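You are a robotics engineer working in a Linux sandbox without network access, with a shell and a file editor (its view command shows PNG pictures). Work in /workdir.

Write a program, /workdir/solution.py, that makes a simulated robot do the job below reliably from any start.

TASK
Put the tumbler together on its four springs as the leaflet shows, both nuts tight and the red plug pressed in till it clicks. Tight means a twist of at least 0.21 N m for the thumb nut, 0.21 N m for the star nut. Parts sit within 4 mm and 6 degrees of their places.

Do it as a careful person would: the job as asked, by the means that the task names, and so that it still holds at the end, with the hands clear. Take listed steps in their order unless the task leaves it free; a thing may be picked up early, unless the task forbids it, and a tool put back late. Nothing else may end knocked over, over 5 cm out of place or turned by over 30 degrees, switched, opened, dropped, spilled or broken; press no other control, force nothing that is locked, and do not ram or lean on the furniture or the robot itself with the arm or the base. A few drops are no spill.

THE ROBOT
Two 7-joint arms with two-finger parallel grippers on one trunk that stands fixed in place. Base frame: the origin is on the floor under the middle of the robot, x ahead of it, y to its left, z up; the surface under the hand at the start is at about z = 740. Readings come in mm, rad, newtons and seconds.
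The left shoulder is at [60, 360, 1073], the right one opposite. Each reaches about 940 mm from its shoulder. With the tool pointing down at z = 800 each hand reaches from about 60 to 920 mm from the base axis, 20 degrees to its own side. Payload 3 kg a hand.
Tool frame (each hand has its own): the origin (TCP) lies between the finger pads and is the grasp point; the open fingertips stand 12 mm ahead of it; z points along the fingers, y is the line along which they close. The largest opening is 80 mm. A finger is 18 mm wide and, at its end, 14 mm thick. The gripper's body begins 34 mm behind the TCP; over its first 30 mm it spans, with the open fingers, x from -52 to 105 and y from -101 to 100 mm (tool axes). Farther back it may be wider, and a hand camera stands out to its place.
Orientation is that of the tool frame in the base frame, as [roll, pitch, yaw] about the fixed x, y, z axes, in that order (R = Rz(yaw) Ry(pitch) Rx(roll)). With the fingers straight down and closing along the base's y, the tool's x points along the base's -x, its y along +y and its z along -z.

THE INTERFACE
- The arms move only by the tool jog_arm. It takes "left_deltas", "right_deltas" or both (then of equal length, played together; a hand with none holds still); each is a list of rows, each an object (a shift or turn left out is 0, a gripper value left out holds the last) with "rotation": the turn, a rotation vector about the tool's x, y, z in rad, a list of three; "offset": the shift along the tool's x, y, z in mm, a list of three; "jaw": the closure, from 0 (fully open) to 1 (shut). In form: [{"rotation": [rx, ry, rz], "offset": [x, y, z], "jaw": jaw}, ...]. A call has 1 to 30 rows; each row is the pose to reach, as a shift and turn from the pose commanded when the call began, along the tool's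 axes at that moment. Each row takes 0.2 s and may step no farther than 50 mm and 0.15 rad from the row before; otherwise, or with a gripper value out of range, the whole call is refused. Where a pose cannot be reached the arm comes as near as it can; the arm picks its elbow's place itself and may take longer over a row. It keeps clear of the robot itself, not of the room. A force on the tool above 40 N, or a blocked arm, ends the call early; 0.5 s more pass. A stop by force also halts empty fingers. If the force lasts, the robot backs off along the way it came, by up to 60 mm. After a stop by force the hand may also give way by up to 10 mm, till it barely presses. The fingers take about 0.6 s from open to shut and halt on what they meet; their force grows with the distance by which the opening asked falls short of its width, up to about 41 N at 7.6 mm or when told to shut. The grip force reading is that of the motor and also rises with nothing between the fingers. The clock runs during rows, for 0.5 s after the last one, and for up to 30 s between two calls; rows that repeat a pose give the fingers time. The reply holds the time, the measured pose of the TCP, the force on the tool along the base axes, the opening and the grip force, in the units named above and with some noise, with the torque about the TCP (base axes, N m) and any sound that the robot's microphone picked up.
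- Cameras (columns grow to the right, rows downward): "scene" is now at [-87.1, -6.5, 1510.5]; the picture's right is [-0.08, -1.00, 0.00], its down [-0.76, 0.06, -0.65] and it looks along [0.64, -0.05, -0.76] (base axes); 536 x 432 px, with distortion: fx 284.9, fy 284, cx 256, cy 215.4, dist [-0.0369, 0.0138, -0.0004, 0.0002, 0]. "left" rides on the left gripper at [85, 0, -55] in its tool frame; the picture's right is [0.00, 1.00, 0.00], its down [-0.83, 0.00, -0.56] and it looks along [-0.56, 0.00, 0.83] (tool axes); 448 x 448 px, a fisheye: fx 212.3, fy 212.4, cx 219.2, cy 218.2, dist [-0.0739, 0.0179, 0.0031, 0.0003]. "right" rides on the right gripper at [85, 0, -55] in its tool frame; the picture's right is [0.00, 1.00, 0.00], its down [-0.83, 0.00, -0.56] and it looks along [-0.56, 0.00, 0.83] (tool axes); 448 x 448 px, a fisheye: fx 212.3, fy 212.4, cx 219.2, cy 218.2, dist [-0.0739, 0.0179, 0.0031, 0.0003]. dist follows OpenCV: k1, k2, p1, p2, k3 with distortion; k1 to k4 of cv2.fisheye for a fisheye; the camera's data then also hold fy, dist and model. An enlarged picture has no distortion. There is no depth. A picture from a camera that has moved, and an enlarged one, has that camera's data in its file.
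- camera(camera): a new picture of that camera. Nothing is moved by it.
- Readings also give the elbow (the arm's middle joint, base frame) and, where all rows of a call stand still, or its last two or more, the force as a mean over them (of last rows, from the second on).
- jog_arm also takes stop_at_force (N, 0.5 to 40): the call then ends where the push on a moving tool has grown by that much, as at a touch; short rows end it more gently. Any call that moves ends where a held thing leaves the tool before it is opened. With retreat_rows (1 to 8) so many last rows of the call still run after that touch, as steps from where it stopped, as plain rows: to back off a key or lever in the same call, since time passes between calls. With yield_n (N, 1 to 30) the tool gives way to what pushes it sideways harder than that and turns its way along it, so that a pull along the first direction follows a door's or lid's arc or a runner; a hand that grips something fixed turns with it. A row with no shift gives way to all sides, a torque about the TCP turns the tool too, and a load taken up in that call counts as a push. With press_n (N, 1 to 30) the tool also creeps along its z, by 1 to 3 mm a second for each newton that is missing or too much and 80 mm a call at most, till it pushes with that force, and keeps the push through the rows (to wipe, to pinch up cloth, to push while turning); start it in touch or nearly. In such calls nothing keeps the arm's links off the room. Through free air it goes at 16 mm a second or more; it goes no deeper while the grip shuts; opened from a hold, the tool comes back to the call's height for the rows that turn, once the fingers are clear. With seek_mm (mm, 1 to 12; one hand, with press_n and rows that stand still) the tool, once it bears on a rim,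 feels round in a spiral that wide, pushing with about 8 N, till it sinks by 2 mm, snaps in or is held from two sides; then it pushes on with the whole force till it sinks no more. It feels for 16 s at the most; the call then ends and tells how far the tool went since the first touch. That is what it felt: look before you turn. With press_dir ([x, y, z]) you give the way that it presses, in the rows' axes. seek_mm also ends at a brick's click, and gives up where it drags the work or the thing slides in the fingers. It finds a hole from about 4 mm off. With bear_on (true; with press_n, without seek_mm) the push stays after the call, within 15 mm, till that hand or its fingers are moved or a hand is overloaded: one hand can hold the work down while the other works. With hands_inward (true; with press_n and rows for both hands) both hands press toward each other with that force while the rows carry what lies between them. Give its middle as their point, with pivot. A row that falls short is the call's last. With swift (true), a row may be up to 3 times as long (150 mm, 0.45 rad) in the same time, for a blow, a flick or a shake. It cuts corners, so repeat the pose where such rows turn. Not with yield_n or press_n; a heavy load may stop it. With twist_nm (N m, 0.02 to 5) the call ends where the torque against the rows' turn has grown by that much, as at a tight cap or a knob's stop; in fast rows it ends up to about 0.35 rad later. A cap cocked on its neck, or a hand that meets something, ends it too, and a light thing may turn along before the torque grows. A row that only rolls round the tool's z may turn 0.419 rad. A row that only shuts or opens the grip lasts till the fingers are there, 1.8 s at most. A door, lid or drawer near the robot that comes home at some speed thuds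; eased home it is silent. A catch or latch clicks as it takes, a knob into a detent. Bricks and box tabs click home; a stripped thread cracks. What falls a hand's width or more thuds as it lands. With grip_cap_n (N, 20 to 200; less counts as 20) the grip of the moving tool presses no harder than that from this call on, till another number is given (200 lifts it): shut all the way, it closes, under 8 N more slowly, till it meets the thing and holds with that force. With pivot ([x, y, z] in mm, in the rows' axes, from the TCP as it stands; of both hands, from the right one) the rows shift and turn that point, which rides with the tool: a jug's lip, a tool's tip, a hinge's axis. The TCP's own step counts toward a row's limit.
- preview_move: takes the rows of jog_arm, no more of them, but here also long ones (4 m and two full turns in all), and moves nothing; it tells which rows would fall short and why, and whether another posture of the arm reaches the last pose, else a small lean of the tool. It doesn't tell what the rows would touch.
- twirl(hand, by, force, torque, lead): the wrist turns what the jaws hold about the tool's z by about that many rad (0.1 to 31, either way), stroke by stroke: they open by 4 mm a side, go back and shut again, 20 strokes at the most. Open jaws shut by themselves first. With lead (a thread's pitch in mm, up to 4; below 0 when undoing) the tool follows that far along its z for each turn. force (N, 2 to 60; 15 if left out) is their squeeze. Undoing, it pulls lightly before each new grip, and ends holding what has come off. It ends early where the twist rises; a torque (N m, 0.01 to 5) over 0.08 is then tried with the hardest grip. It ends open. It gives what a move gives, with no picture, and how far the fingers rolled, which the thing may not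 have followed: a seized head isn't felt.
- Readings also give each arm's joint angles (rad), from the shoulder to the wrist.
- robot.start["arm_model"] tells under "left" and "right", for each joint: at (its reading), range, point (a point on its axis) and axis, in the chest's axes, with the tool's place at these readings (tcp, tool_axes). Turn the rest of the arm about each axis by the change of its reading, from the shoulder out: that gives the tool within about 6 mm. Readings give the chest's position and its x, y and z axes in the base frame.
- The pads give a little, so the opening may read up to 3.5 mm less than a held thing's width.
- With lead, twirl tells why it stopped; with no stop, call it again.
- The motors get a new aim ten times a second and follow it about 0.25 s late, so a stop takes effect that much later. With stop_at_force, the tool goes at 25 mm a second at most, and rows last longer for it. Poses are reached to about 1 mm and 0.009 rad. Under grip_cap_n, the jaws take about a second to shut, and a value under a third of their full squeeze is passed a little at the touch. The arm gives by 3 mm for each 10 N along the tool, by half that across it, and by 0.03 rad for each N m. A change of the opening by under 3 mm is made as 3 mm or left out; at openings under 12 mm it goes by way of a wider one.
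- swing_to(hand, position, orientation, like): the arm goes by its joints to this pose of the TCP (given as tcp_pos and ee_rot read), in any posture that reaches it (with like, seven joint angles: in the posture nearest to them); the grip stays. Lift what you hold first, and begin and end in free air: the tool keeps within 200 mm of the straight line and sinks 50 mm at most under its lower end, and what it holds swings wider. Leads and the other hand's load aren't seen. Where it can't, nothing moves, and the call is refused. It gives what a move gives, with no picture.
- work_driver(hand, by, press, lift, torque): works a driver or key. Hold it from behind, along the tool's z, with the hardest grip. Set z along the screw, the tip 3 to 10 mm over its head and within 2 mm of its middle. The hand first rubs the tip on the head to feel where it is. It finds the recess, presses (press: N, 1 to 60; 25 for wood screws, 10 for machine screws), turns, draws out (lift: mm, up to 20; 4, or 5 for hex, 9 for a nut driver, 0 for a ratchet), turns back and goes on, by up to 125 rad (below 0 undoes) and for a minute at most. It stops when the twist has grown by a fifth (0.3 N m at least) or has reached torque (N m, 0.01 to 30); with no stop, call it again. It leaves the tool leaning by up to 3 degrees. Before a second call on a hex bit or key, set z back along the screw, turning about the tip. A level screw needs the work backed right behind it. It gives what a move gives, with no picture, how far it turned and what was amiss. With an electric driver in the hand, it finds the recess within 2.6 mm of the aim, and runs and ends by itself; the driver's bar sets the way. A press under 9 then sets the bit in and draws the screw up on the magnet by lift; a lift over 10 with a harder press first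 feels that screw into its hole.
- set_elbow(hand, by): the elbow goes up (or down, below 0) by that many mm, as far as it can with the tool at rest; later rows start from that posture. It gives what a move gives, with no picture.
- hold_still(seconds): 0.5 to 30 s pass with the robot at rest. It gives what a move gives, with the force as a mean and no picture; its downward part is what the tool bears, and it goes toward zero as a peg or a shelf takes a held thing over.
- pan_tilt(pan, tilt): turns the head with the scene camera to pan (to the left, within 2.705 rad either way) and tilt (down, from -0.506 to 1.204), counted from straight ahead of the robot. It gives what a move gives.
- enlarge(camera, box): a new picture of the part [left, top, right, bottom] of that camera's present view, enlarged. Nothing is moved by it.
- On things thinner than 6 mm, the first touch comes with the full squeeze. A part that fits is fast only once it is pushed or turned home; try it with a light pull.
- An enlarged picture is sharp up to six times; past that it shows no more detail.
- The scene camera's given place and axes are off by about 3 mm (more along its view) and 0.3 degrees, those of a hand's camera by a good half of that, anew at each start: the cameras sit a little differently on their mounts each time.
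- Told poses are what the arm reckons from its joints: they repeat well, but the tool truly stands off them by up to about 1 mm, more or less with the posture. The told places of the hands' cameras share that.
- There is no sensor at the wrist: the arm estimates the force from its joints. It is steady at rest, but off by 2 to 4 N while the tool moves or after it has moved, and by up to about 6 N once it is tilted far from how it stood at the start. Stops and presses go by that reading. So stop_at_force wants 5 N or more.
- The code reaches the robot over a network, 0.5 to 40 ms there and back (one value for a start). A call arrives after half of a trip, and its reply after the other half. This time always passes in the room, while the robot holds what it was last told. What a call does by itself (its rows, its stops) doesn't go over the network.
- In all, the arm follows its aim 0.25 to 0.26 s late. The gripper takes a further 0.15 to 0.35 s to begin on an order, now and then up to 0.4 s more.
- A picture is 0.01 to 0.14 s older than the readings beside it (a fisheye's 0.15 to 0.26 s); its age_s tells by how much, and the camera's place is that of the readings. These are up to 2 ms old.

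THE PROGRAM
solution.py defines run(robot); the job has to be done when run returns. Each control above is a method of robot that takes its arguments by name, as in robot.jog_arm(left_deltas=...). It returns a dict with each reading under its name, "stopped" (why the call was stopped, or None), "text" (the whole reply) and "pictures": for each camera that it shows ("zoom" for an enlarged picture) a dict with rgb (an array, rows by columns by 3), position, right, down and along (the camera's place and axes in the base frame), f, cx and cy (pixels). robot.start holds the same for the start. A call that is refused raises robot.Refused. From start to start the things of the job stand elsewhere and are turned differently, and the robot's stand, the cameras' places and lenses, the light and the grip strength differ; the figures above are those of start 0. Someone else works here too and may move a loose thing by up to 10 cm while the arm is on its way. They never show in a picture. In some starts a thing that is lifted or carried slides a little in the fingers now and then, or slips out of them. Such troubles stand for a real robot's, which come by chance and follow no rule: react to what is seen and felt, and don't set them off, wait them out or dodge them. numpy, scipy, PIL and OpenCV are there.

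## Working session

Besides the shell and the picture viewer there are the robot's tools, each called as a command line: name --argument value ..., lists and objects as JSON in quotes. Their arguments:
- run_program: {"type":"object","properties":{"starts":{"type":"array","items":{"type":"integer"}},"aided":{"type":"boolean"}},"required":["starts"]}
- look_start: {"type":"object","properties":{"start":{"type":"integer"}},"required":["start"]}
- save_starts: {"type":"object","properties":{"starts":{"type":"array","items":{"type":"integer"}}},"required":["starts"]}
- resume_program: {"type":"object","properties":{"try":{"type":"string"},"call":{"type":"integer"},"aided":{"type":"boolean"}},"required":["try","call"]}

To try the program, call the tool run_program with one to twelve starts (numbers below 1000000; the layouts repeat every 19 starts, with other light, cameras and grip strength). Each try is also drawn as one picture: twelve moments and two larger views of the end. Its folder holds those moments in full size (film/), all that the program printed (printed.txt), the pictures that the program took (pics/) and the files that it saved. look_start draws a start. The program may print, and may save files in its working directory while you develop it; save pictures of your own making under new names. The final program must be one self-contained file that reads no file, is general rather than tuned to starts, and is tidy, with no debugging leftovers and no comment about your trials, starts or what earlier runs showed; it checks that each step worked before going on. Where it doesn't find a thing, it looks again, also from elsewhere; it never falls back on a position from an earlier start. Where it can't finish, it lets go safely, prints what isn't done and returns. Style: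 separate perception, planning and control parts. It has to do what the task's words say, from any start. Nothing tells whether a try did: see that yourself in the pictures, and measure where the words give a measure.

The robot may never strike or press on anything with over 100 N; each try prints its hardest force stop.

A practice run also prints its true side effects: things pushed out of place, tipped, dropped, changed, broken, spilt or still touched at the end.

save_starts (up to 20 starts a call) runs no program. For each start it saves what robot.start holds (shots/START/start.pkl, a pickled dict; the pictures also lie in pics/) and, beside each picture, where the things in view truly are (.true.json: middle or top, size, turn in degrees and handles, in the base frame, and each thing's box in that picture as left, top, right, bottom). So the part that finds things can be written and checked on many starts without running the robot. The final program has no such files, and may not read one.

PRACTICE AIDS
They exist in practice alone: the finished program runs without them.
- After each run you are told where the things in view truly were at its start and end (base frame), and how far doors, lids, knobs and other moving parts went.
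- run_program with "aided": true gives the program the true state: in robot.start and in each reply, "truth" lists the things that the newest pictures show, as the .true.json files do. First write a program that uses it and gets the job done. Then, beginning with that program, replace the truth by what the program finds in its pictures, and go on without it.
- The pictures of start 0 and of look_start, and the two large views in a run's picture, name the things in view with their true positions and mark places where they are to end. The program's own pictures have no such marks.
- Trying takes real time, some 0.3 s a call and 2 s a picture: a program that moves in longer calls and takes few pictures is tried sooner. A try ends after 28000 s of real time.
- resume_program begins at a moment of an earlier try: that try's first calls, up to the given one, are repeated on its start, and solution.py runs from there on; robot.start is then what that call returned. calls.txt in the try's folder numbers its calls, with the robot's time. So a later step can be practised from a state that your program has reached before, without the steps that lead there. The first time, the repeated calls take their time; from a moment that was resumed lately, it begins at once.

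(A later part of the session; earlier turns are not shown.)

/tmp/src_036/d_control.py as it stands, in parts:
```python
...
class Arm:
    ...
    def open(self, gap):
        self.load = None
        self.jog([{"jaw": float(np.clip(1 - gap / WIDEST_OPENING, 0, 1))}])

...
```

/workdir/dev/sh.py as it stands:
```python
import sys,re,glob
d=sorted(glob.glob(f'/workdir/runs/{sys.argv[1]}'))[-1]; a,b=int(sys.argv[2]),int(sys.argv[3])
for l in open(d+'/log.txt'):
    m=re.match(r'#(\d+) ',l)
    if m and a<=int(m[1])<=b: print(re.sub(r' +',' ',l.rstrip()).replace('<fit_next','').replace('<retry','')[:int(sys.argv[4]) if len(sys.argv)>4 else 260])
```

```bash
cd /workdir && for f in runs/03[1-9]*/log.txt; do grep -B3 -A4 "MISHAP fit_next the .* slipped" $f | grep -v ">>\|FIT\|^--" | sed 's/  */ /g; s/q \[[^]]*\]//; s/\[[- ]*3.1[0-9] [^]]*\]//' | cut -c1-170 | sed "s|^|${f:5:11} |"; done
```

```text
032_start38 #230 . pick<fetch<fit_next r t=390 [669.6, -228.3, 793.7]   F [0.1, 1.0, -1.1] Tz -0.12 gap 19.5 
032_start38 #231 . send<look_down_on<aim_at r t=392 [669.6, -228.6, 870.9]   F [-1.6, 0.1, -0.7] Tz -0.22 gap 9.0 stopped in row 4 (right hand): the held thing left the tool; the com
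032_start38 #231 SLIP send<look_down_on<aim_at [669.6, -228.6, 870.9]
032_start38 #231 MISHAP fit_next the spring slipped out of the fingers
032_start38 #232 . survey<retry<run l t=392 [560.1, 559.8, 1100.1]   F [-2.1, -0.1, -0.9] Tz -0.03 gap 31.6 
032_start38 #233 . open<survey<retry l t=394 [560.1, 559.8, 1100.1]   F [-2.1, -0.1, -0.8] Tz 0.0 gap 80.0 
032_start38 #234 . survey<retry<run r t=396 [669.1, -228.8, 1070.2]   F [0.2, -0.8, 0.0] Tz -0.08 gap 0.0 
032_start38 #285 SLIP send<put_aside<shift [696.1, -235.1, 851.8]
032_start38 #285 MISHAP put_aside the spring slipped out of the fingers
032_start38 #285 MISHAP shift the spring slipped out of the fingers
032_start38 #285 MISHAP fit_next the spring slipped out of the fingers
032_start38 #286 . survey<retry<run l t=488 [559.8, 559.7, 1100.0]   F [-1.1, -0.4, 0.2] Tz 0.18 gap 80.0 
032_start38 #287 . open<survey<retry l t=488 [559.8, 559.7, 1100.0]   F [-1.1, -0.3, 0.2] Tz 0.18 gap 80.0 
032_start38 #288 . survey<retry<run r t=490 [695.9, -235.8, 1070.2]   F [-2.5, 0.2, -1.8] Tz -0.32 gap 0.0 
032_start46 #180 . pick<fetch<fit_next r t=339 [600.5, -209.6, 794.6]   F [0.6, -0.8, -0.7] Tz 0.05 gap 18.4 
032_start46 #181 . send<look_down_on<aim_at r t=341 [601.3, -209.7, 877.0]   F [-0.4, -0.2, -0.7] Tz -0.03 gap 12.4 stopped in row 4 (right hand): the held thing left the tool; the c
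032_start46 #181 SLIP send<look_down_on<aim_at [601.3, -209.7, 877.0]
032_start46 #181 MISHAP fit_next the spring slipped out of the fingers
032_start46 #182 . survey<retry<run l t=341 [559.8, 559.9, 1100.8]   F [0.4, -1.5, 0.3] Tz -0.12 gap 30.8 
032_start46 #183 . open<survey<retry l t=343 [559.8, 559.9, 1100.8]   F [0.4, -1.4, 0.3] Tz -0.13 gap 80.0 
032_start46 #184 . survey<retry<run r t=345 [601.5, -209.9, 1071.7]   F [-0.5, 0.3, 0.0] Tz -0.09 gap 0.0 
032_start47 #268 . pick<fetch<fit_next l t=459 [706.4, 103.2, 865.2]   F [1.9, 0.7, -1.9] Tz 0.07 gap 5.3 
032_start47 #269 . send<find_plate_pegs<fit_plate l t=461 [706.7, 104.2, 1081.5]   F [1.9, -0.5, -0.2] Tz -0.26 gap 0.0 heard: thud | stopped in row 9 (left hand): the held thing lef
032_start47 #269 SLIP send<find_plate_pegs<fit_plate [706.7, 104.2, 1081.5]
032_start47 #269 MISHAP fit_next the plate slipped out of the fingers
032_start47 #270 . survey<retry<run l t=462 [706.8, 104.3, 1081.6]   F [1.9, -0.4, -0.4] Tz -0.23 gap 0.0 
032_start47 #271 . open<survey<retry l t=464 [706.8, 104.3, 1081.5]   F [1.9, -0.5, -0.2] Tz -0.23 gap 79.4 
032_start47 #272 . survey<retry<run r t=464 [559.6, -559.8, 1100.6]   F [-0.5, -1.4, -0.9] Tz -0.08 gap 30.1 
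032_start47 #674 . pick<fetch<fit_next r t=1364 [758.5, -359.7, 784.6]   F [-1.4, -1.2, 1.2] Tz -0.19 gap 23.3 
032_start47 #675 . send<look_down_on<aim_at r t=1366 [757.9, -359.3, 882.5]   F [-0.9, -0.7, 0.8] Tz -0.13 gap 0.0 stopped in row 5 (right hand): the held thing left the tool; the co
032_start47 #675 SLIP send<look_down_on<aim_at [757.9, -359.3, 882.5]
032_start47 #675 MISHAP fit_next the plug slipped out of the fingers
032_start47 #676 . survey<retry<run l t=1366 [560.5, 560.0, 1100.5]   F [1.3, 1.1, 1.3] Tz -0.08 gap 24.4 
032_start47 #677 . open<survey<retry l t=1368 [560.5, 560.0, 1100.5]   F [1.3, 1.0, 1.5] Tz -0.09 gap 79.6 
032_start47 #678 . survey<retry<run r t=1370 [757.2, -360.5, 1070.2]   F [-1.2, -1.5, 0.3] Tz -0.07 gap 0.0 
032_start48 #359 . pick<fetch<fit_next l t=627 [526.7, 137.3, 828.0]   F [2.1, 0.0, -2.2] Tz -0.25 gap 3.3 
032_start48 #360 . send<look_down_on<aim_at l t=629 [526.8, 137.3, 1012.5]   F [0.2, 0.1, -1.2] Tz -0.19 gap 3.3 
032_start48 #361 . send<look_down_on<aim_at l t=632 [608.9, -157.1, 1012.7]   F [0.3, -0.1, -0.9] Tz -0.35 gap 2.2 
032_start48 #361 MISHAP fit_next the bowl slipped out of the fingers
032_start48 #362 . survey<retry<run l t=633 [608.3, -157.4, 1070.5]   F [0.6, 0.3, -1.0] Tz -0.14 gap 2.2 
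032_start48 #363 . open<survey<retry l t=634 [608.5, -157.0, 1070.7]   F [0.8, 0.0, 0.2] Tz -0.29 gap 79.9 
032_start48 #364 . survey<retry<run r t=635 [560.0, -560.1, 1100.9]   F [0.0, 1.3, 1.8] Tz 0.01 gap 79.9 
032_start49 #721 . pick<fetch<fit_next r t=1431 [710.0, -140.3, 784.7]   F [0.3, 0.6, -0.6] Tz 0.2 gap 23.8 
032_start49 #722 . send<look_down_on<aim_at r t=1433 [709.7, -141.1, 882.8]   F [-2.7, 0.3, -0.7] Tz 0.18 gap 0.0 stopped in row 5 (right hand): the held thing left the tool; the com
032_start49 #722 SLIP send<look_down_on<aim_at [709.7, -141.1, 882.8]
032_start49 #722 MISHAP fit_next the plug slipped out of the fingers
032_start49 #723 . survey<retry<run l t=1434 [559.2, 560.1, 1100.0]   F [-1.2, -0.9, -0.1] Tz 0.02 gap 79.9 
032_start49 #724 . open<survey<retry l t=1434 [559.2, 560.1, 1100.0]   F [-1.3, -0.9, -0.1] Tz 0.01 gap 79.9 
032_start49 #725 . survey<retry<run r t=1436 [709.9, -141.5, 1070.7]   F [-1.4, 0.2, 1.2] Tz 0.32 gap 0.0 
032_start57 #323 . squeeze<pick<fetch l t=510 [487.9, 164.2, 803.9]   F [-0.2, 1.2, 0.7] Tz -0.09 gap 4.1 
032_start57 #324 . pick<fetch<fit_next l t=510 [487.8, 164.7, 828.9]   F [0.1, -0.1, -0.4] Tz -0.06 gap 0.0 
032_start57 #324 MISHAP pick the bowl slipped out of the fingers
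032_start57 #324 MISHAP fit_next the bowl slipped out of the fingers
032_start57 #325 . survey<retry<run l t=511 [487.8, 164.7, 830.4]   F [-0.8, 0.3, -0.7] Tz -0.02 gap 0.0 stopped in row 1 (left hand): the held thing left the tool; the commanded pos
032_start57 #325 SLIP survey<retry<run [487.8, 164.7, 830.4]
032_start57 #326 . open<survey<retry l t=512 [487.8, 164.8, 830.2]   F [-0.8, 0.4, -0.8] Tz -0.01 gap 79.7 
032_start57 #739 . pick<fetch<fit_next r t=1395 [404.7, -177.4, 785.9]   F [3.4, 1.2, -0.8] Tz 0.0 gap 0.0 stopped in row 1 (right hand): the held thing left the tool; the commanded 
032_start57 #739 SLIP pick<fetch<fit_next [404.7, -177.4, 785.9]
032_start57 #739 MISHAP pick the plug slipped out of the fingers
032_start57 #739 MISHAP fit_next the plug slipped out of the fingers
032_start57 #740 . survey<retry<run l t=1396 [560.3, 560.7, 1100.3]   F [-0.9, 1.3, -1.3] Tz -0.24 gap 24.1 
032_start57 #741 . open<survey<retry l t=1397 [560.3, 560.7, 1100.4]   F [-0.7, 1.4, -1.3] Tz -0.25 gap 79.9 
032_start57 #742 . survey<retry<run r t=1399 [404.2, -177.3, 1070.9]   F [1.2, 2.5, -2.0] Tz 0.18 gap 0.0 
036_start61 #320 . pick<fetch<fit_next l t=487 [423.5, 180.4, 827.7]   F [0.9, 1.2, -1.5] Tz -0.02 gap 2.8 
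036_start61 #321 . send<look_down_on<aim_at l t=488 [423.4, 180.9, 929.7]   F [0.8, 0.6, 0.4] Tz -0.08 gap 0.0 stopped in row 5 (left hand): the held thing left the tool; the command
036_start61 #321 SLIP send<look_down_on<aim_at [423.4, 180.9, 929.7]
036_start61 #321 MISHAP fit_next the bowl slipped out of the fingers
036_start61 #322 . survey<retry<run l t=490 [422.7, 180.9, 1070.2]   F [1.1, -0.9, 0.2] Tz -0.01 gap 0.0 
036_start61 #323 . open<survey<retry l t=491 [422.2, 180.8, 1070.2]   F [0.4, 0.0, 0.1] Tz 0.0 gap 80.0 
036_start61 #324 . survey<retry<run r t=492 [560.0, -560.0, 1100.8]   F [2.1, -0.9, 0.1] Tz 0.16 gap 80.0 
036_start62 #389 . pick<fetch<fit_next l t=617 [587.8, 265.1, 828.3]   F [-0.5, 2.1, 0.4] Tz -0.03 gap 0.0 stopped in row 1 (left hand): the held thing left the tool; the commanded p
036_start62 #389 SLIP pick<fetch<fit_next [587.8, 265.1, 828.3]
036_start62 #389 MISHAP pick the bowl slipped out of the fingers
036_start62 #389 MISHAP fit_next the bowl slipped out of the fingers
036_start62 #390 . survey<retry<run l t=619 [587.9, 265.7, 1070.5]   F [-0.6, -0.6, -0.6] Tz -0.09 gap 0.0 
036_start62 #391 . open<survey<retry l t=621 [587.6, 265.6, 1070.3]   F [-1.2, 3.9, 0.6] Tz -0.04 gap 79.6 
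036_start62 #392 . survey<retry<run r t=621 [560.7, -559.8, 1099.8]   F [-0.8, -1.0, -0.3] Tz 0.04 gap 79.9 
036_start63 #141 . pick<fetch<fit_next l t=251 [447.2, 153.3, 794.0]   F [-1.4, 0.1, -1.4] Tz -0.14 gap 19.4 
036_start63 #142 . send<look_down_on<aim_at l t=253 [447.2, 153.0, 872.3]   F [-0.2, -0.3, -2.7] Tz 0.04 gap 13.6 stopped in row 4 (left hand): the held thing left the tool; the comm
036_start63 #142 SLIP send<look_down_on<aim_at [447.2, 153.0, 872.3]
036_start63 #142 MISHAP fit_next the spring slipped out of the fingers
036_start63 #143 . survey<retry<run l t=254 [447.2, 153.6, 1069.7]   F [0.2, -0.6, -1.2] Tz 0.02 gap 0.0 
036_start63 #144 . open<survey<retry l t=256 [446.9, 153.4, 1070.0]   F [0.5, -0.2, -1.4] Tz 0.0 gap 79.9 
036_start63 #145 . survey<retry<run r t=257 [560.0, -560.0, 1099.7]   F [0.5, 1.3, 2.9] Tz -0.13 gap 79.9 
036_start63 #431 . send<find_plate_pegs<fit_plate l t=700 [703.0, 263.3, 1079.1]   F [0.0, 0.9, -1.8] Tz -0.1 gap 5.4 
036_start63 #432 . send<find_plate_pegs<fit_plate l t=702 [608.8, 147.2, 1079.2]   F [-1.0, -0.4, -1.3] Tz 0.01 gap 0.0 heard: thud | stopped in row 6 (left hand): the held thing lef
036_start63 #432 SLIP send<find_plate_pegs<fit_plate [608.8, 147.2, 1079.2]
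036_start63 #432 MISHAP fit_next the plate slipped out of the fingers
036_start63 #433 . survey<retry<run l t=702 [609.0, 147.3, 1079.3]   F [-0.6, -0.5, -0.6] Tz 0.0 gap 0.0 
036_start63 #434 . open<survey<retry l t=704 [609.0, 147.3, 1079.3]   F [-0.8, -0.4, -0.4] Tz 0.0 gap 79.9 
036_start63 #435 . survey<retry<run r t=705 [560.3, -560.1, 1100.2]   F [1.5, 0.9, 2.3] Tz -0.06 gap 31.3 
036_start64 #408 SLIP straighten<send<put_aside [719.9, 39.5, 1082.3]
036_start64 #408 MISHAP put_aside the thumb nut slipped out of the fingers
036_start64 #408 MISHAP shift the thumb nut slipped out of the fingers
036_start64 #408 MISHAP fit_next the thumb nut slipped out of the fingers
036_start64 #409 . survey<retry<run l t=634 [720.1, 39.3, 1082.0]   F [-2.1, 0.9, 0.3] Tz 0.06 gap 0.0 
036_start64 #410 . open<survey<retry l t=636 [720.2, 39.4, 1081.9]   F [-2.2, 0.9, 0.4] Tz 0.07 gap 80.1 
036_start64 #411 . survey<retry<run r t=636 [560.0, -560.0, 1100.0]   F [-0.9, -0.8, -0.9] Tz 0.0 gap 42.6 
036_start65 #328 . pick<fetch<fit_next l t=529 [499.6, 217.7, 828.7]   F [-0.7, -0.4, -2.1] Tz -0.01 gap 2.8 
036_start65 #329 . send<look_down_on<aim_at l t=531 [499.6, 218.4, 1011.7]   F [-1.1, -0.5, -1.1] Tz 0.07 gap 2.8 
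036_start65 #330 . send<look_down_on<aim_at l t=534 [592.7, -58.1, 1011.1]   F [-1.0, 0.4, -0.9] Tz -0.03 gap 2.2 
036_start65 #330 MISHAP fit_next the bowl slipped out of the fingers
036_start65 #331 . survey<retry<run l t=535 [592.2, -58.2, 1070.8]   F [-1.4, -0.6, -0.4] Tz 0.08 gap 2.2 
036_start65 #332 . open<survey<retry l t=536 [592.9, -58.4, 1070.0]   F [-1.1, -0.3, 1.1] Tz 0.09 gap 79.5 
036_start65 #333 . survey<retry<run r t=537 [559.9, -559.9, 1100.1]   F [0.4, 0.1, -0.2] Tz -0.05 gap 79.5 
036_start68 #419 . pick<fetch<fit_next r t=681 [624.6, -125.4, 783.1]   F [-0.3, 0.1, 0.3] Tz -0.06 gap 28.4 
036_start68 #420 . send<look_down_on<aim_at r t=682 [624.0, -125.4, 872.6]   F [-0.5, -0.3, 1.3] Tz 0.18 gap 16.5 stopped in row 4 (right hand): the held thing left the tool; the com
036_start68 #420 SLIP send<look_down_on<aim_at [624.0, -125.4, 872.6]
036_start68 #420 MISHAP fit_next the thumb nut slipped out of the fingers
036_start68 #421 . survey<retry<run l t=683 [560.6, 560.2, 1100.4]   F [0.5, 0.4, 0.9] Tz 0.04 gap 24.2 
036_start68 #422 . open<survey<retry l t=684 [560.6, 560.2, 1100.4]   F [0.6, 0.4, 0.9] Tz 0.04 gap 80.1 
036_start68 #423 . survey<retry<run r t=686 [623.2, -124.9, 1071.0]   F [-1.7, -1.2, 0.5] Tz 0.02 gap 0.0 
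036_start71 #139 . send<look_down_on<aim_at r t=239 [401.9, -83.9, 873.0]   F [0.2, -1.1, -0.2] Tz 0.02 gap 18.4 
036_start71 #140 . send<look_down_on<aim_at r t=241 [526.2, -70.9, 873.0]   F [-0.9, 0.0, -0.6] Tz 0.03 gap 0.0 heard: thud | stopped in row 6 (right hand): the held thing left the t
036_start71 #140 SLIP send<look_down_on<aim_at [526.2, -70.9, 873.0]
036_start71 #140 MISHAP fit_next the spring slipped out of the fingers
036_start71 #141 . survey<retry<run l t=241 [560.2, 559.7, 1100.0]   F [2.1, 0.1, 0.0] Tz 0.34 gap 79.9 
036_start71 #142 . open<survey<retry l t=242 [560.2, 559.8, 1100.0]   F [1.9, 0.2, 0.0] Tz 0.34 gap 79.9 
036_start71 #143 . survey<retry<run r t=244 [526.7, -71.4, 1070.5]   F [-0.4, 0.0, -0.4] Tz 0.07 gap 0.0 
036_start71 #364 . send<find_plate_pegs<fit_plate l t=577 [702.4, 166.1, 1079.2]   F [2.2, 0.6, -2.5] Tz 0.17 gap 5.4 
036_start71 #365 . send<find_plate_pegs<fit_plate l t=578 [618.6, 111.9, 1080.0]   F [0.2, 2.0, 1.3] Tz 0.14 gap 0.0 heard: thud | stopped in row 5 (left hand): the held thing left t
036_start71 #365 SLIP send<find_plate_pegs<fit_plate [618.6, 111.9, 1080.0]
036_start71 #365 MISHAP fit_next the plate slipped out of the fingers
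036_start71 #366 . survey<retry<run l t=579 [618.8, 111.7, 1079.9]   F [0.1, 2.2, 2.1] Tz 0.08 gap 0.0 
036_start71 #367 . open<survey<retry l t=580 [618.8, 111.8, 1079.9]   F [0.2, 2.1, 2.2] Tz 0.08 gap 79.9 
036_start71 #368 . survey<retry<run r t=581 [560.7, -559.2, 1100.7]   F [-0.2, 0.2, -0.3] Tz 0.02 gap 31.3 
036_start71 #412 . pick<fetch<fit_next l t=657 [691.6, 159.5, 864.5]   F [1.7, 1.3, 0.0] Tz 0.27 gap 5.4 
036_start71 #413 . send<find_plate_pegs<fit_plate l t=658 [691.9, 159.5, 974.3]   F [2.5, 0.8, 1.0] Tz 0.23 gap 0.0 stopped in row 5 (left hand): the held thing left the tool; the co
036_start71 #413 SLIP send<find_plate_pegs<fit_plate [691.9, 159.5, 974.3]
036_start71 #413 MISHAP fit_next the plate slipped out of the fingers
036_start71 #414 . survey<retry<run l t=660 [691.0, 159.0, 1070.1]   F [3.0, 1.0, 0.1] Tz 0.19 gap 0.0 
036_start71 #415 . open<survey<retry l t=661 [691.1, 159.2, 1070.0]   F [3.0, 0.9, 0.1] Tz 0.19 gap 79.6 
036_start71 #416 . survey<retry<run r t=662 [560.5, -559.2, 1101.1]   F [0.3, -0.7, -0.3] Tz 0.03 gap 79.6 
036_start71 #579 . pick<fetch<fit_next l t=910 [720.5, 80.4, 777.8]   F [2.1, 3.1, -0.9] Tz 0.25 gap 30.6 
036_start71 #580 . send<look_down_on<aim_at l t=912 [720.6, 80.9, 935.1]   F [2.7, 0.8, 2.6] Tz 0.23 gap 13.9 heard: thud | stopped in row 7 (left hand): the held thing left the tool
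036_start71 #580 SLIP send<look_down_on<aim_at [720.6, 80.9, 935.1]
036_start71 #580 MISHAP fit_next the clamp washer slipped out of the fingers
036_start71 #581 . survey<retry<run l t=913 [719.9, 81.0, 1069.9]   F [1.6, 1.6, 1.3] Tz 0.16 gap 0.0 
036_start71 #582 . open<survey<retry l t=914 [720.4, 80.7, 1070.1]   F [0.3, 0.4, 0.4] Tz 0.22 gap 79.9 
036_start71 #583 . survey<retry<run r t=915 [560.6, -560.1, 1100.3]   F [0.0, 0.2, 0.8] Tz 0.07 gap 79.6 
```

```bash
cd /workdir && cat > /tmp/ti2.py <<'E'
import re,glob,sys,numpy as np
np.set_printoptions(precision=2,suppress=True,linewidth=200)
for f in sorted(glob.glob(f'/workdir/runs/{sys.argv[1]}*/log.txt')):
    cur=None; tw=[]
    for l in open(f):
        if '. twirl' in l or '. fit_nut' in l and 'roll' in l:
            m=re.search(r'fingers rolled:? *(\S+)',l); tw.append((m[1] if m else '?')+('S' if 'stop' in l else ''))
        if '>> tighten' in l: cur=[]; name=l.split('tighten')[1].split('real')[0].split('[')[0].strip(); continue
        if cur is not None:
            m=re.match(r'#\d+\s+\. (\S+) \w t=\d+ \[(\S+), (\S+), (\S+)\] \[ *(\S+) +(\S+) +(\S+) *\].*F \[(\S+), (\S+), (\S+)\] Tz (\S+) gap (\S+)',l)
            if m and m[1].startswith('tighten'): cur.append([float(m[k]) for k in (4,7,10,11,12)])
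            elif m and m[1].startswith('open') and len(cur)>2:
                a=np.array(cur)[2:-1]
                print(f[-15:-8],name,tw,'n',len(a),'lift %.1f'%(a[-1,0]-a[:,0].min()),'pry %.1f'%(a[-1,4]-a[:,4].min()),'Tz0 %.2f'%np.mean(np.array(cur)[:2,3]),'Tz end',a[-4:,3],'Fz',a[0,2],a[-1,2]); cur=None; tw=[]
E
python /tmp/ti2.py 036; for s in 60 61 62 63 64 66 67 68 69 70 71; do echo "== $s"; grep -h "^#[0-9]* BASE\|FIT LID\|FILLER_EDGES" runs/036_start$s/log.txt | sed 's/  */ /g' | cut -c1-140 | awk '!/fit<locate/' | tail -7 | grep -v "^$" | cut -c1-135 | tail -4; grep -h "^#[0-9]* BASE" runs/036_start$s/log.txt; done
```

```text
start60 left thumb nut ['16.755', '16.057', '5.253S'] n 10 lift 0.2 pry 0.9 Tz0 0.12 Tz end [0.54 0.45 0.42 0.44] Fz 5.8 5.3
start60 right star nut ['15.882', '15.882', '6.353S'] n 23 lift 1.7 pry 0.0 Tz0 -0.21 Tz end [0.19 0.26 0.22 0.17] Fz 2.5 5.5
start61 right thumb nut ['19.897', '15.708', '2.618S'] n 34 lift 1.6 pry 0.0 Tz0 0.22 Tz end [0.6  0.48 0.47 0.5 ] Fz 5.3 6.7
start61 right star nut ['17.977', '15.708', '4.381S'] n 27 lift 1.2 pry 0.9 Tz0 -0.22 Tz end [0.52 0.45 0.38 0.41] Fz 4.7 6.8
start62 left thumb nut ['18.85', '15.708', '3.578S'] n 10 lift 0.2 pry 0.9 Tz0 0.17 Tz end [0.57 0.55 0.49 0.48] Fz 3.2 4.6
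start62 right star nut ['19.897', '15.882', '2.374S'] n 37 lift 0.8 pry 0.9 Tz0 -0.12 Tz end [0.59 0.44 0.46 0.43] Fz 3.6 6.1
start63 right thumb nut ['17.628', '15.708', '4.451S'] n 11 lift 0.4 pry 1.0 Tz0 -0.01 Tz end [0.47 0.38 0.33 0.28] Fz 8.2 7.8
start63 right star nut ['15.882', '15.708', '6.353S'] n 45 lift 1.6 pry 0.0 Tz0 -0.10 Tz end [0.45 0.44 0.39 0.49] Fz 7.9 6.8
start64 left thumb nut ['19.199', '16.232', '2.601S'] n 33 lift 1.2 pry 0.9 Tz0 -0.00 Tz end [0.39 0.35 0.42 0.26] Fz 5.7 3.9
start64 right star nut ['17.802', '15.359', '5.114S'] n 23 lift 0.0 pry 0.9 Tz0 -0.04 Tz end [0.3  0.4  0.43 0.41] Fz 4.2 2.4
start66 right thumb nut ['16.581', '16.406', '5.219S'] n 12 lift 1.1 pry 0.8 Tz0 -0.22 Tz end [0.32 0.26 0.41 0.38] Fz 6.7 6.9
start66 right star nut ['16.232', '15.708', '6.475S'] n 28 lift 0.1 pry 0.8 Tz0 0.04 Tz end [0.4  0.42 0.44 0.46] Fz 3.9 5.2
start67 right thumb nut ['19.897', '15.533', '2.723S'] n 31 lift 0.6 pry 1.0 Tz0 -0.03 Tz end [0.47 0.23 0.29 0.32] Fz 4.1 2.7
start67 right star nut ['16.406', '15.708', '5.55S'] n 37 lift 1.5 pry 0.0 Tz0 0.03 Tz end [0.38 0.57 0.51 0.38] Fz 4.2 4.9
start68 right thumb nut ['15.219', '16.755', '5.358S'] n 11 lift 0.4 pry 1.1 Tz0 -0.11 Tz end [0.25 0.28 0.35 0.32] Fz 5.0 6.3
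start68 right star nut ['19.722', '15.882', '2.374S'] n 37 lift 1.6 pry 0.6 Tz0 -0.14 Tz end [0.44 0.49 0.45 0.43] Fz 4.3 5.6
start69 right thumb nut ['18.85', '15.708', '3.683S'] n 13 lift 1.4 pry 0.5 Tz0 -0.12 Tz end [0.52 0.49 0.51 0.43] Fz 4.5 7.3
start69 right star nut ['16.232', '15.708', '5.585S'] n 51 lift 0.8 pry 0.0 Tz0 -0.07 Tz end [0.41 0.44 0.4  0.47] Fz 4.0 4.0
start69 right star nut ['0.14S'] n 28 lift 0.1 pry 0.8 Tz0 -0.03 Tz end [0.33 0.39 0.42 0.34] Fz 5.9 3.6
start70 left thumb nut ['19.199', '15.708', '2.601S'] n 33 lift 0.4 pry 1.1 Tz0 0.11 Tz end [0.62 0.57 0.54 0.45] Fz 5.0 4.6
start70 right star nut ['15.708', '15.708', '6.353S'] n 19 lift 1.4 pry 0.0 Tz0 -0.10 Tz end [0.19 0.21 0.31 0.29] Fz 2.5 6.9
start71 right thumb nut ['20.001', '16.581', '1.257S'] n 14 lift 0.6 pry 1.0 Tz0 0.02 Tz end [0.43 0.49 0.5  0.37] Fz 4.1 5.5
start71 right star nut ['18.85', '15.708', '3.665S'] n 26 lift 0.1 pry 1.0 Tz0 0.04 Tz end [0.37 0.32 0.37 0.38] Fz 3.1 4.0
== 60
#578 FIT LID sits<fit_next<retry [689.54 24.99 890.5 0. 0. -1.56] d [-0.21 -0.1 0. 0. 0. 0.02] s=0.68 
#747 FIT LID refine_base<survey<retry [688.82 24.25 890.5 0. 0. -1.57] d [-1.09 -0.12 0. 0. 0. 0. ] s=0.70 
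#747 FIT LID refine_base<survey<retry [688.82 24.29 890.5 0. 0. -1.57] d [0. 0.04 0. 0. 0. 0. ] s=0.49 
#780 FIT FILLER_EDGES aim_at<fit_plug<fit_next [689.23 -14.9 890.5 0. 0. -1.57] d [0.43 0.81 0. 0. 0. 0. ] s=0.86 
#125 BASE [689.91  24.38 740.7    0.     0.    -1.57] -90.0398041005309 []
== 61
#508 FIT LID pick<fetch<fit_next [ 582.07 -249.04 740.5 0. 0. -3.05] d [ 0.42 -0.25 0. 0. 0. 0. ] s=0.75 
#531 FIT LID sits<fit_next<retry [613.23 -6.86 890.3 0. 0. 1.51] d [0.73 0.82 0. 0. 0. 0. ] s=0.72 
#531 FIT LID sits<fit_next<retry [613.27 -6.95 890.3 0. 0. 1.63] d [ 0.04 -0.08 0. 0. 0. 0.12] s=0.63 
#686 FIT FILLER_EDGES aim_at<fit_plug<fit_next [610.46 32.89 890.3 0. 0. 1.51] d [-5.17 0.73 0. 0. 0. 0. ] s=0.86 
#122 BASE [612.23  -7.76 740.5    0.     0.     1.51] 86.59677117931221 []
== 62
#554 FIT LID pick<fetch<fit_next [ 598.11 -132.78 740. 0. 0. -1.55] d [-0.29 0.42 0. 0. 0. 0. ] s=0.80 
#578 FIT LID sits<fit_next<retry [680.44 73.51 889.8 0. 0. -1.59] d [0.73 0.28 0. 0. 0. 0. ] s=0.81 
#578 FIT LID sits<fit_next<retry [680.44 73.51 889.8 0. 0. -1.58] d [0. 0. 0. 0. 0. 0.01] s=0.70 
#745 FIT FILLER_EDGES aim_at<fit_plug<fit_next [682.55 33.76 889.8 0. 0. -1.59] d [ 4.76 -0.08 0. 0. 0. 0. ] s=0.87 
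#122 BASE [678.51  73.84 740.     0.     0.    -1.59] -91.02448767266472 []
== 63
#649 FIT LID pick<fetch<fit_next [ 570.97 -122.57 739.6 0. 0. -1.46] d [-0.22 0.34 0. 0. 0. 0. ] s=0.79 
#670 FIT LID sits<fit_next<retry [575.93 53.51 889.4 0. 0. -1.54] d [-0.4 0.77 0. 0. 0. 0. ] s=0.79 
#670 FIT LID sits<fit_next<retry [575.82 53.51 889.4 0. 0. -1.54] d [-0.11 0. 0. 0. 0. 0. ] s=0.69 
#823 FIT FILLER_EDGES aim_at<fit_plug<fit_next [576.64 14.51 889.4 0. 0. -1.54] d [-0.89 0.72 0. 0. 0. 0. ] s=0.86 
#126 BASE [576.41  53.77 739.6    0.     0.    -1.54] -88.38696689811553 []
== 64
#570 FIT LID pick<fetch<fit_next [ 436.14 -101.63 740.5 0. 0. 1.32] d [-0.04 -0.59 0. 0. 0. 0. ] s=0.76 
#592 FIT LID sits<fit_next<retry [555.24 89.24 890.3 0. 0. -1.77] d [0.36 0.73 0. 0. 0. 0. ] s=0.78 
#592 FIT LID sits<fit_next<retry [555.11 89.24 890.3 0. 0. -1.81] d [-0.12 0. 0. 0. 0. -0.04] s=0.67 
#767 FIT FILLER_EDGES aim_at<fit_plug<fit_next [546.14 49.7 890.3 0. 0. -1.77] d [-0.17 -1.67 0. 0. 0. 0. ] s=0.86 
#126 BASE [554.94  89.07 740.5    0.     0.    -1.77] -101.43909448419343 []
== 66
#439 FIT LID pick<fetch<fit_next [ 374.85 -256.83 740.4 0. 0. -1.86] d [0. 0.12 0. 0. 0. 0. ] s=0.78 
#467 FIT LID sits<fit_next<retry [590.91 -74.87 890.2 0. 0. -1.57] d [ 0.4 -0.12 0. 0. 0. 0. ] s=0.72 
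#467 FIT LID sits<fit_next<retry [591.04 -74.87 890.2 0. 0. -1.58] d [ 0.12 0. 0. 0. 0. -0.01] s=0.67 
#616 FIT FILLER_EDGES aim_at<fit_plug<fit_next [ 590.94 -115.61 890.2 0. 0. -1.57] d [ 0.85 -0.39 0. 0. 0. 0. ] s=0.86 
#122 BASE [590.12 -75.22 740.4    0.     0.    -1.57] -90.03732773292437 []
== 67
#586 FIT LID pick<fetch<fit_next [ 426.26 -188.55 740.5 0. 0. -1.88] d [-0.51 0.43 0. 0. 0. 0. ] s=0.77 
#612 FIT LID sits<fit_next<retry [704.14 -56.95 890.3 0. 0. -1.65] d [0. 0.12 0. 0. 0. 0. ] s=0.75 
#612 FIT LID sits<fit_next<retry [704.1 -56.93 890.3 0. 0. -1.64] d [-0.04 0.02 0. 0. 0. 0.01] s=0.68 
#747 FIT FILLER_EDGES aim_at<fit_plug<fit_next [701.78 -98.22 890.3 0. 0. -1.65] d [ 0.81 -0.72 0. 0. 0. 0. ] s=0.87 
#187 BASE [704.19 -57.63 740.5    0.     0.    -1.65] -94.60359042757241 []
== 68
#529 FIT LID pick<fetch<fit_next [ 491.6 -144.46 740.2 0. 0. -2.17] d [-0.26 0.25 0. 0. 0. 0. ] s=0.78 
#552 FIT LID sits<fit_next<retry [686.16 34.93 890. 0. 0. -1.67] d [ 0.58 -0.32 0. 0. 0. 0. ] s=0.79 
#552 FIT LID sits<fit_next<retry [686.28 34.78 890. 0. 0. -1.68] d [ 0.12 -0.15 0. 0. 0. -0.01] s=0.68 
#751 FIT FILLER_EDGES aim_at<fit_plug<fit_next [681.95 -4.18 890. 0. 0. -1.67] d [2.79 0.6 0. 0. 0. 0. ] s=0.86 
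#121 BASE [684.27  35.24 740.2    0.     0.    -1.67] -95.51735495537628 []
== 69
#468 FIT LID pick<fetch<fit_next [ 538.39 -216.13 741. 0. 0. -1.56] d [-0.12 0.43 0. 0. 0. 0. ] s=0.78 
#489 FIT LID sits<fit_next<retry [604.56 -46.27 890.8 0. 0. -1.69] d [-0.73 0.36 0. 0. 0. 0. ] s=0.78 
#489 FIT LID sits<fit_next<retry [604.37 -46.31 890.8 0. 0. -1.69] d [-0.19 -0.04 0. 0. 0. 0. ] s=0.68 
#701 FIT FILLER_EDGES aim_at<fit_plug<fit_next [600.31 -86.58 890.8 0. 0. -1.69] d [-0.08 -0.72 0. 0. 0. 0. ] s=0.86 
#123 BASE [605.25 -46.15 741.     0.     0.    -1.69] -96.97127840793539 []
== 70
#534 FIT LID pick<fetch<fit_next [ 530.81 -160.5 740.3 0. 0. 1.91] d [ 0.25 -0.43 0. 0. 0. 0. ] s=0.77 
#561 FIT LID sits<fit_next<retry [590.34 24.15 890.1 0. 0. -1.57] d [ 0.17 -0.48 0. 0. 0. 0. ] s=0.79 
#561 FIT LID sits<fit_next<retry [590.05 24.23 890.1 0. 0. -1.56] d [-0.29 0.08 0. 0. 0. 0.01] s=0.66 
#740 FIT FILLER_EDGES aim_at<fit_plug<fit_next [589.21 -15.76 890.1 0. 0. -1.57] d [-0.77 -1.2 0. 0. 0. 0. ] s=0.86 
#126 BASE [589.78  25.44 740.3    0.     0.    -1.57] -89.72060362287121 []
== 71
#786 FIT LID pick<fetch<fit_next [ 380.52 -205.59 739.8 0. 0. 1.63] d [-0.64 0. 0. 0. 0. 0. ] s=0.79 
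#810 FIT LID sits<fit_next<retry [584.91 -41.75 889.6 0. 0. -1.55] d [0.36 0.21 0. 0. 0. 0. ] s=0.80 
#810 FIT LID sits<fit_next<retry [584.75 -41.75 889.6 0. 0. -1.54] d [-0.17 0. 0. 0. 0. 0.01] s=0.67 
#953 FIT FILLER_EDGES aim_at<fit_plug<fit_next [587.48 -82.07 889.6 0. 0. -1.55] d [ 0.35 -1.63 0. 0. 0. 0. ] s=0.87 
#123 BASE [584.51 -42.47 739.8    0.     0.    -1.55] -88.53046920430523 []
```

```bash
cd /workdir && python dev/sh.py 036_start61 500 532 210 | grep -v settle; python dev/sh.py 036_start62 740 771 230 | grep -v settle | cut -c1-170
```

```text
#500 . send<look_down_on<inspect r t=901 [667.6, -247.7, 1000.9] [ 3.14 -0. -3.14] q [ 0.27 0.28 -0.1 0.16] F [0.5, 0.1, 0.3] Tz -0.14 gap 44.0
#501 . send<look_down_on<inspect r t=902 [667.5, -247.7, 866.4] [ 3.14 -0. -3.14] q [ 0.26 0.48 -0.08 0.14] F [1.9, -0.6, 1.4] Tz -0.02 gap 44.0
#503 FIT LID inspect<fetch [ 582.05 -248.79 740.5 0. 0. -3.06] d [0.55 0.12 0. 0. 0. 0. ] s=0.66
#503 FIT LID inspect<fetch [ 581.65 -248.79 740.5 0. 0. -3.05] d [-0.4 0. 0. 0. 0. 0.01] s=0.72
#503 TINT lid 0.07
#503 >> pick right ('lid', array([ 581.65, -248.79, 740.5 , 0. , 0. , -3.05])) real 1410
#504 . open<pick<fetch r t=905 [667.2, -247.6, 865.8] [ 3.14 -0. -3.14] q [ 0.26 0.49 -0.08 0.14] F [1.7, -1.3, 0.9] Tz 0.03 gap 39.1
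#505 . send<pick<fetch r t=907 [581.4, -248.1, 866.4] [ 3.14 -0.01 -2.53] q [ 0.18 0.29 0.03 -0.39] F [2.6, -1.4, 0.2] Tz 0.16 gap 39.1
#506 . send<pick<fetch r t=908 [581.7, -248.0, 862.9] [ 3.14 -0.01 -2.53] q [ 0.18 0.3 0.03 -0.39] F [1.7, -1.1, 1.5] Tz 0.19 gap 39.1
#508 FIT LID pick<fetch [ 582.07 -249.04 740.5 0. 0. -3.05] d [ 0.42 -0.25 0. 0. 0. 0. ] s=0.75
#509 . lower<pick<fetch r t=913 [580.9, -248.2, 777.3] [ 3.14 -0.01 -2.53] q [ 0.21 0.5 0. -0.4 ] F [1.7, -0.1, 2.2] Tz 0.07 gap 39.1
#514 . lower<pick<fetch r t=918 [581.5, -248.5, 762.7] [ 3.14 -0.01 -2.53] q [ 0.21 0.55 0. -0.4 ] F [0.1, -2.6, 0.5] Tz -0.04 gap 39.1
#515 . squeeze<pick<fetch r t=919 [581.6, -248.5, 762.6] [ 3.14 -0.01 -2.53] q [ 0.21 0.55 0. -0.4 ] F [0.2, -2.5, 1.0] Tz -0.06 gap 24.2
#516 . pick<fetch r t=919 [580.7, -248.8, 787.5] [ 3.14 -0.01 -2.53] q [ 0.21 0.48 0. -0.4 ] F [2.7, -0.9, -1.7] Tz 0.07 gap 24.2
#517 . send<look_down_on<aim_at r t=922 [581.7, -248.9, 990.4] [ 3.14 -0.01 -2.53] q [ 0.2 0.06 0.01 -0.4 ] F [2.0, -1.2, 0.6] Tz 0.17 gap 24.2
#518 . send<look_down_on<aim_at r t=924 [686.9, 36.3, 991.1] [ 3.14 -0. -2.62] q [0.48 0.7 0.12 0.07] F [2.0, -1.0, 0.5] Tz 0.07 gap 23.2
#520 FIT ROD_EDGES aim_at<over_rod<fit_on_rod [612.49 -7.68 821. 0. 0. 1.51] d [-0.77 0.08 0. 0. 0. 0. ] s=0.83
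#520 >> insert right real 1439
#521 . send<insert<fit_on_rod r t=929 [612.9, -7.4, 991.2] [-3.14 -0.01 2.04] q [ 0.67 0.4 -0.12 1.63] F [2.5, 1.3, -1.0] Tz 0.01 gap 23.2
#522 . send<insert<fit_on_rod r t=930 [611.9, -7.4, 985.1] [-3.14 -0.01 2.04] q [ 0.68 0.41 -0.12 1.64] F [1.4, -1.3, 0.5] Tz 0.12 gap 23.2
#527 . lower<insert<fit_on_rod r t=938 [612.7, -7.3, 913.0] [-3.14 -0. 2.04] q [ 0.7 0.51 -0.14 1.61] F [-0.1, -0.1, 4.5] Tz 0.03 gap 23.2
#528 . open<let_go<fit_on_rod r t=939 [612.7, -7.4, 911.4] [-3.14 -0. 2.04] q [ 0.7 0.51 -0.14 1.61] F [0.1, -1.1, 1.0] Tz 0.04 gap 35.3
#529 . let_go<fit_on_rod r t=940 [613.0, -7.4, 1011.6] [-3.14 -0. 2.04] q [ 0.7 0.38 -0.15 1.63] F [1.4, -1.0, 0.1] Tz -0.04 gap 35.3
#531 FIT LID sits [613.23 -6.86 890.3 0. 0. 1.51] d [0.73 0.82 0. 0. 0. 0. ] s=0.72
#531 FIT LID sits [613.27 -6.95 890.3 0. 0. 1.63] d [ 0.04 -0.08 0. 0. 0. 0.12] s=0.63
#531 STATE
#531 >> fit_next real 1477
#532 . send<look_down_on<inspect r t=948 [674.2, -144.7, 1011.3] [ 3.14 -0. -2.47] q [ 0.32 0.36 0.02 -0.34] F [0.0, 0.9, 1.2] Tz 0.01 gap 35.3
#740 . pick<fetch r t=1421 [741.1, -80.7, 785.1] [3.14 0. 2.62] q [ 0.42 0.96 -0.04 0.89] F [1.0, -2.1, -0.6] Tz -0.08 gap 23.2
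#741 . send<look_down_on<aim_at r t=1423 [740.4, -81.3, 959.0] [3.14 0. 2.62] q [ 0.42 0.7 -0.05 0.89] F [0.0, -0.4, -1.6] Tz 0.09 gap 23.2
#742 . send<look_down_on<aim_at r t=1424 [740.6, -21.6, 959.5] [3.14 0. 2.44] q [ 0.5 0.81 -0.07 1.13] F [0.0, -1.5, 0.4] Tz 0.02 gap 23.2
#743 . send<look_down_on<aim_at r t=1425 [741.4, -19.7, 959.1] [ 3.14 -0. 2.45] q [ 0.5 0.81 -0.06 1.13] F [-0.1, -1.3, -0.3] Tz -0.07 gap 23.2
#745 FIT FILLER_EDGES aim_at<fit_plug [682.55 33.76 889.8 0. 0. -1.59] d [ 4.76 -0.08 0. 0. 0. 0. ] s=0.87
#745 >> insert right real 2313
#746 . send<insert<fit_plug r t=1427 [741.0, -19.7, 975.5] [ 3.14 -0. 2.45] q [ 0.5 0.8 -0.07 1.13] F [0.9, -2.0, -1.5] Tz -0.01 gap 23.2
#747 . send<insert<fit_plug r t=1431 [682.6, 33.5, 976.4] [ 3.14 0. -1.57] q [ 0.34 0.71 0.32 -0.9 ] F [0.4, -1.6, -1.6] Tz -0.03 gap 23.2
#748 . send<insert<fit_plug r t=1432 [682.9, 34.3, 950.0] [ 3.14 0. -1.57] q [ 0.34 0.74 0.32 -0.89] F [0.6, -1.3, 0.1] Tz 0.02 gap 23.2
#751 . lower<insert<fit_plug r t=1436 [682.3, 33.9, 913.7] [ 3.14 0. -1.57] q [ 0.34 0.78 0.31 -0.88] F [0.6, -1.5, 0.3] Tz 0.01 gap 23.2 stopped in row 8 (right hand): T
#752 . fit_plug r t=1437 [682.3, 34.0, 913.6] [ 3.14 0. -1.57] q [ 0.34 0.78 0.31 -0.88] F [0.8, -1.5, 2.0] Tz -0.01 gap 23.2
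#753 . fit_plug r t=1438 [682.4, 34.0, 913.6] [ 3.14 0. -1.57] q [ 0.34 0.78 0.31 -0.88] F [0.3, -2.0, 3.9] Tz 0.0 gap 23.2
#754 . fit_plug r t=1439 [682.5, 34.1, 913.6] [ 3.14 0. -1.57] q [ 0.34 0.78 0.31 -0.88] F [0.0, -2.3, 5.5] Tz 0.0 gap 23.2
#755 . fit_plug r t=1440 [682.7, 34.3, 913.5] [ 3.14 0. -1.57] q [ 0.34 0.78 0.31 -0.88] F [-0.7, -2.8, 8.7] Tz 0.0 gap 23.2
#756 . fit_plug r t=1441 [682.9, 34.4, 913.6] [-3.14 0. -1.57] q [ 0.34 0.78 0.31 -0.88] F [-1.6, -3.7, 10.7] Tz 0.0 gap 23.2
#757 . fit_plug r t=1442 [683.0, 34.4, 913.6] [-3.14 0. -1.57] q [ 0.34 0.78 0.3 -0.88] F [0.2, -3.1, 11.6] Tz -0.01 gap 23.2
#758 . fit_plug r t=1443 [683.0, 34.4, 913.4] [-3.14 0. -1.57] q [ 0.34 0.78 0.3 -0.88] F [-0.1, -3.4, 13.0] Tz -0.02 gap 23.2
#759 . fit_plug r t=1444 [683.0, 34.5, 913.2] [-3.14 0. -1.57] q [ 0.34 0.78 0.3 -0.88] F [-0.8, -3.7, 14.6] Tz -0.01 gap 23.4
#760 . fit_plug r t=1445 [683.1, 34.5, 913.1] [-3.14 0. -1.57] q [ 0.34 0.78 0.3 -0.88] F [-1.5, -4.4, 16.4] Tz 0.0 gap 23.4
#761 . fit_plug r t=1446 [683.1, 34.4, 913.1] [-3.14 0.01 -1.57] q [ 0.34 0.78 0.31 -0.88] F [-1.8, -3.0, 17.7] Tz 0.0 gap 23.4
#762 . fit_plug r t=1446 [683.3, 34.5, 913.0] [-3.14 0.01 -1.57] q [ 0.34 0.78 0.3 -0.88] F [-2.5, -5.0, 19.4] Tz 0.02 gap 23.4
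#763 . fit_plug r t=1447 [683.4, 34.4, 912.8] [-3.14 0.01 -1.57] q [ 0.34 0.78 0.3 -0.88] F [-3.1, -4.0, 20.7] Tz 0.0 gap 23.4
#764 . fit_plug r t=1448 [682.9, 34.2, 911.8] [-3.14 0.01 -1.57] q [ 0.34 0.78 0.3 -0.88] F [-4.5, -6.5, 23.3] Tz 0.09 gap 23.4 heard: snap
#765 . fit_plug r t=1450 [682.7, 34.3, 911.9] [-3.14 0. -1.57] q [ 0.34 0.78 0.3 -0.88] F [0.8, -2.0, 1.4] Tz 0.2 gap 23.4
#766 . open<let_go<fit_plug r t=1451 [682.6, 34.3, 911.8] [ 3.14 0. -1.57] q [ 0.34 0.78 0.3 -0.88] F [0.5, -1.4, 0.5] Tz 0.18 gap 35.5
#767 . let_go<fit_plug r t=1452 [682.2, 33.5, 1012.4] [-3.14 0. -1.57] q [ 0.34 0.68 0.33 -0.9 ] F [0.1, -1.5, -1.0] Tz -0.06 gap 35.5
#769 FIT PLUG sits [682.74 33.69 893. 0. 0. -1.59] d [ 0.19 -0.07 0. 0. 0. 0. ] s=0.60
#769 STATE
#770 . park<finish<run r t=1454 [681.9, 33.9, 1100.0] [-3.14 0.01 -1.57] q [ 0.36 0.67 0.33 -0.92] F [0.4, -1.3, -1.6] Tz -0.01 gap 35.5
#771 . park<finish<run r t=1458 [561.2, -560.6, 1099.2] [ 3.14 0. -1.94] q [-0.29 -0.04 -0.09 -1.58] F [1.5, -2.1, -2.5] Tz 0.09 gap 35.5
```

```bash
cd /workdir && grep -l "SLIP send<find_plate" runs/*/log.txt; for f in $(grep -l "SLIP send<find_plate" runs/*/log.txt); do echo == $f; cat $(dirname $f)/printed.txt | cut -c1-110 | head -8; grep -A40 -m1 "SLIP send<find_plate" $f | grep -m1 "^#[0-9]* base" | cut -c1-200; done; for s in 60 62 70; do grep -B14 -m1 "MISHAP pick the fingers missed" runs/036_start$s/log.txt | grep "FIT\|squeeze" | sed 's/  */ /g' | cut -c1-150;  grep -A40 -m1 "MISHAP pick the fingers missed" runs/036_start$s/log.txt | grep "^#[0-9]* base" | cut -c1-250; done
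```

```text
runs/029_start49/log.txt
runs/029_start52/log.txt
runs/032_start47/log.txt
runs/036_start63/log.txt
runs/036_start71/log.txt
== runs/029_start49/log.txt
While trying to fit the spring: the fingers missed the spring.
While trying to fit the plate: the plate slipped out of the fingers.
While trying to fit the bowl: the bowl slipped out of the fingers.
The tumbler is put together.
calls 1009 real 3443 fitted 12
#420 base [684.85  35.44 740.5    0.     0.    -1.67] plate(828,201) bowl(624,236) clamp(767,-324) thumb(623,-125) lid(491,-144) rubbe(697,-73) star (795,-40) plug(796,-175)
== runs/029_start52/log.txt
While trying to fit the plate: the plate slipped out of the fingers.
While trying to fit the rubber washer: the rubber washer does not go on.
While trying to fit the plug: the plug does not go on.
While trying to fit the plug: the plug does not go on.
The tumbler is put together.
calls 1434 real 3656 fitted 12
#321 base [583.83 -42.34 740.3    0.     0.    -1.54] plate(707,170) bowl(442,173) clamp(699,-28) thumb(571,-152) lid(379,-206) rubbe(791,-280) star (757,-359) plug(719,-249)
== runs/032_start47/log.txt
While trying to fit the plate: the plate slipped out of the fingers.
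While trying to fit the plug: the plug slipped out of the fingers.
The tumbler is put together.
calls 793 real 3088 fitted 12
#298 base [590.18 -75.1  740.3    0.     0.    -1.57] plate(709,102) bowl(478,130) clamp(744,-215) thumb(615,-256) lid(374,-257) rubbe(555,-243) star (801,-419) plug(759,-358)
== runs/036_start63/log.txt
While trying to fit the spring: the spring slipped out of the fingers.
While trying to fit the plate: the plate slipped out of the fingers.
The tumbler is put together.
calls 849 real 2563 fitted 12
#463 base [576.41  53.77 739.6    0.     0.    -1.54] plate(634,178) bowl(463,280) clamp(378,93) thumb(758,-76) lid(571,-123) rubbe(718,-185) star (796,-242) plug(449,93)
== runs/036_start71/log.txt
While trying to fit the spring: the spring slipped out of the fingers.
While trying to fit the plate: the plate slipped out of the fingers.
While trying to fit the plate: the plate slipped out of the fingers.
While trying to fit the clamp washer: the clamp washer slipped out of the fingers.
The tumbler is put together.
calls 983 real 2746 fitted 12
#391 base [584.51 -42.47 739.8    0.     0.    -1.55] plate(693,159) bowl(442,173) clamp(699,-30) thumb(571,-153) lid(380,-205) rubbe(792,-282) star (757,-360) plug(719,-249)
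#706 FIT PLUG pick<fetch<fit_next [448.56 -80.81 740.7 0. 0. 0. ] d [-0.52 -0.39 0. 0. 0. 0. ] s=0.58 
#714 . squeeze<pick<fetch r t=1424 [448.9, -80.3, 760.4] [ 3.14 0.01 -2.45] q [0.44 0.47 0.14 0.11] F [0.3, -0.2, 0.4] Tz 0.0 gap 0.0 
#747 base [688.82  24.29 740.7    0.     0.    -1.57] plug(492,-40)
#251 FIT SPRING pick<shift<fetch [845.14 16.32 740. 0. 0. 0. ] d [-0.38 -0.46 0. 0. 0. 0. ] s=0.69 
#256 . squeeze<pick<shift l t=414 [845.5, 16.8, 769.0] [ 3.14 -0.56 -0.09] q [ 0.5 1.3 -0.14 -2.57] F [-1.6, 3.3, -0.1] Tz 0.06 gap 0.0 
#286 base [678.51  73.84 740.     0.     0.    -1.59] sprin(780,31) plate(800,228) bowl(655,266) clamp(568,-11) thumb(550,97) lid(598,-133) rubbe(751,-184) star (792,-263) plug(799,-59)
#201 FIT SPRING pick<fetch<fit_next [ 689.15 -107.53 740.3 0. 0. 0. ] d [0.5 0.21 0. 0. 0. 0. ] s=0.55 
#208 . squeeze<pick<fetch r t=360 [688.5, -107.6, 769.6] [ 3.14 -0. 3.06] q [ 0.72 0.87 -0.38 0.2 ] F [1.3, 1.1, 0.5] Tz -0.16 gap 0.0 
#240 base [589.78  25.44 740.3    0.     0.    -1.57] sprin(635,-67) sprin(728,-104) plate(712,237) bowl(463,204) clamp(699,-228) thumb(446,54) lid(531,-161) rubbe(655,-165) star (720,-52) plug(481,-14)
```

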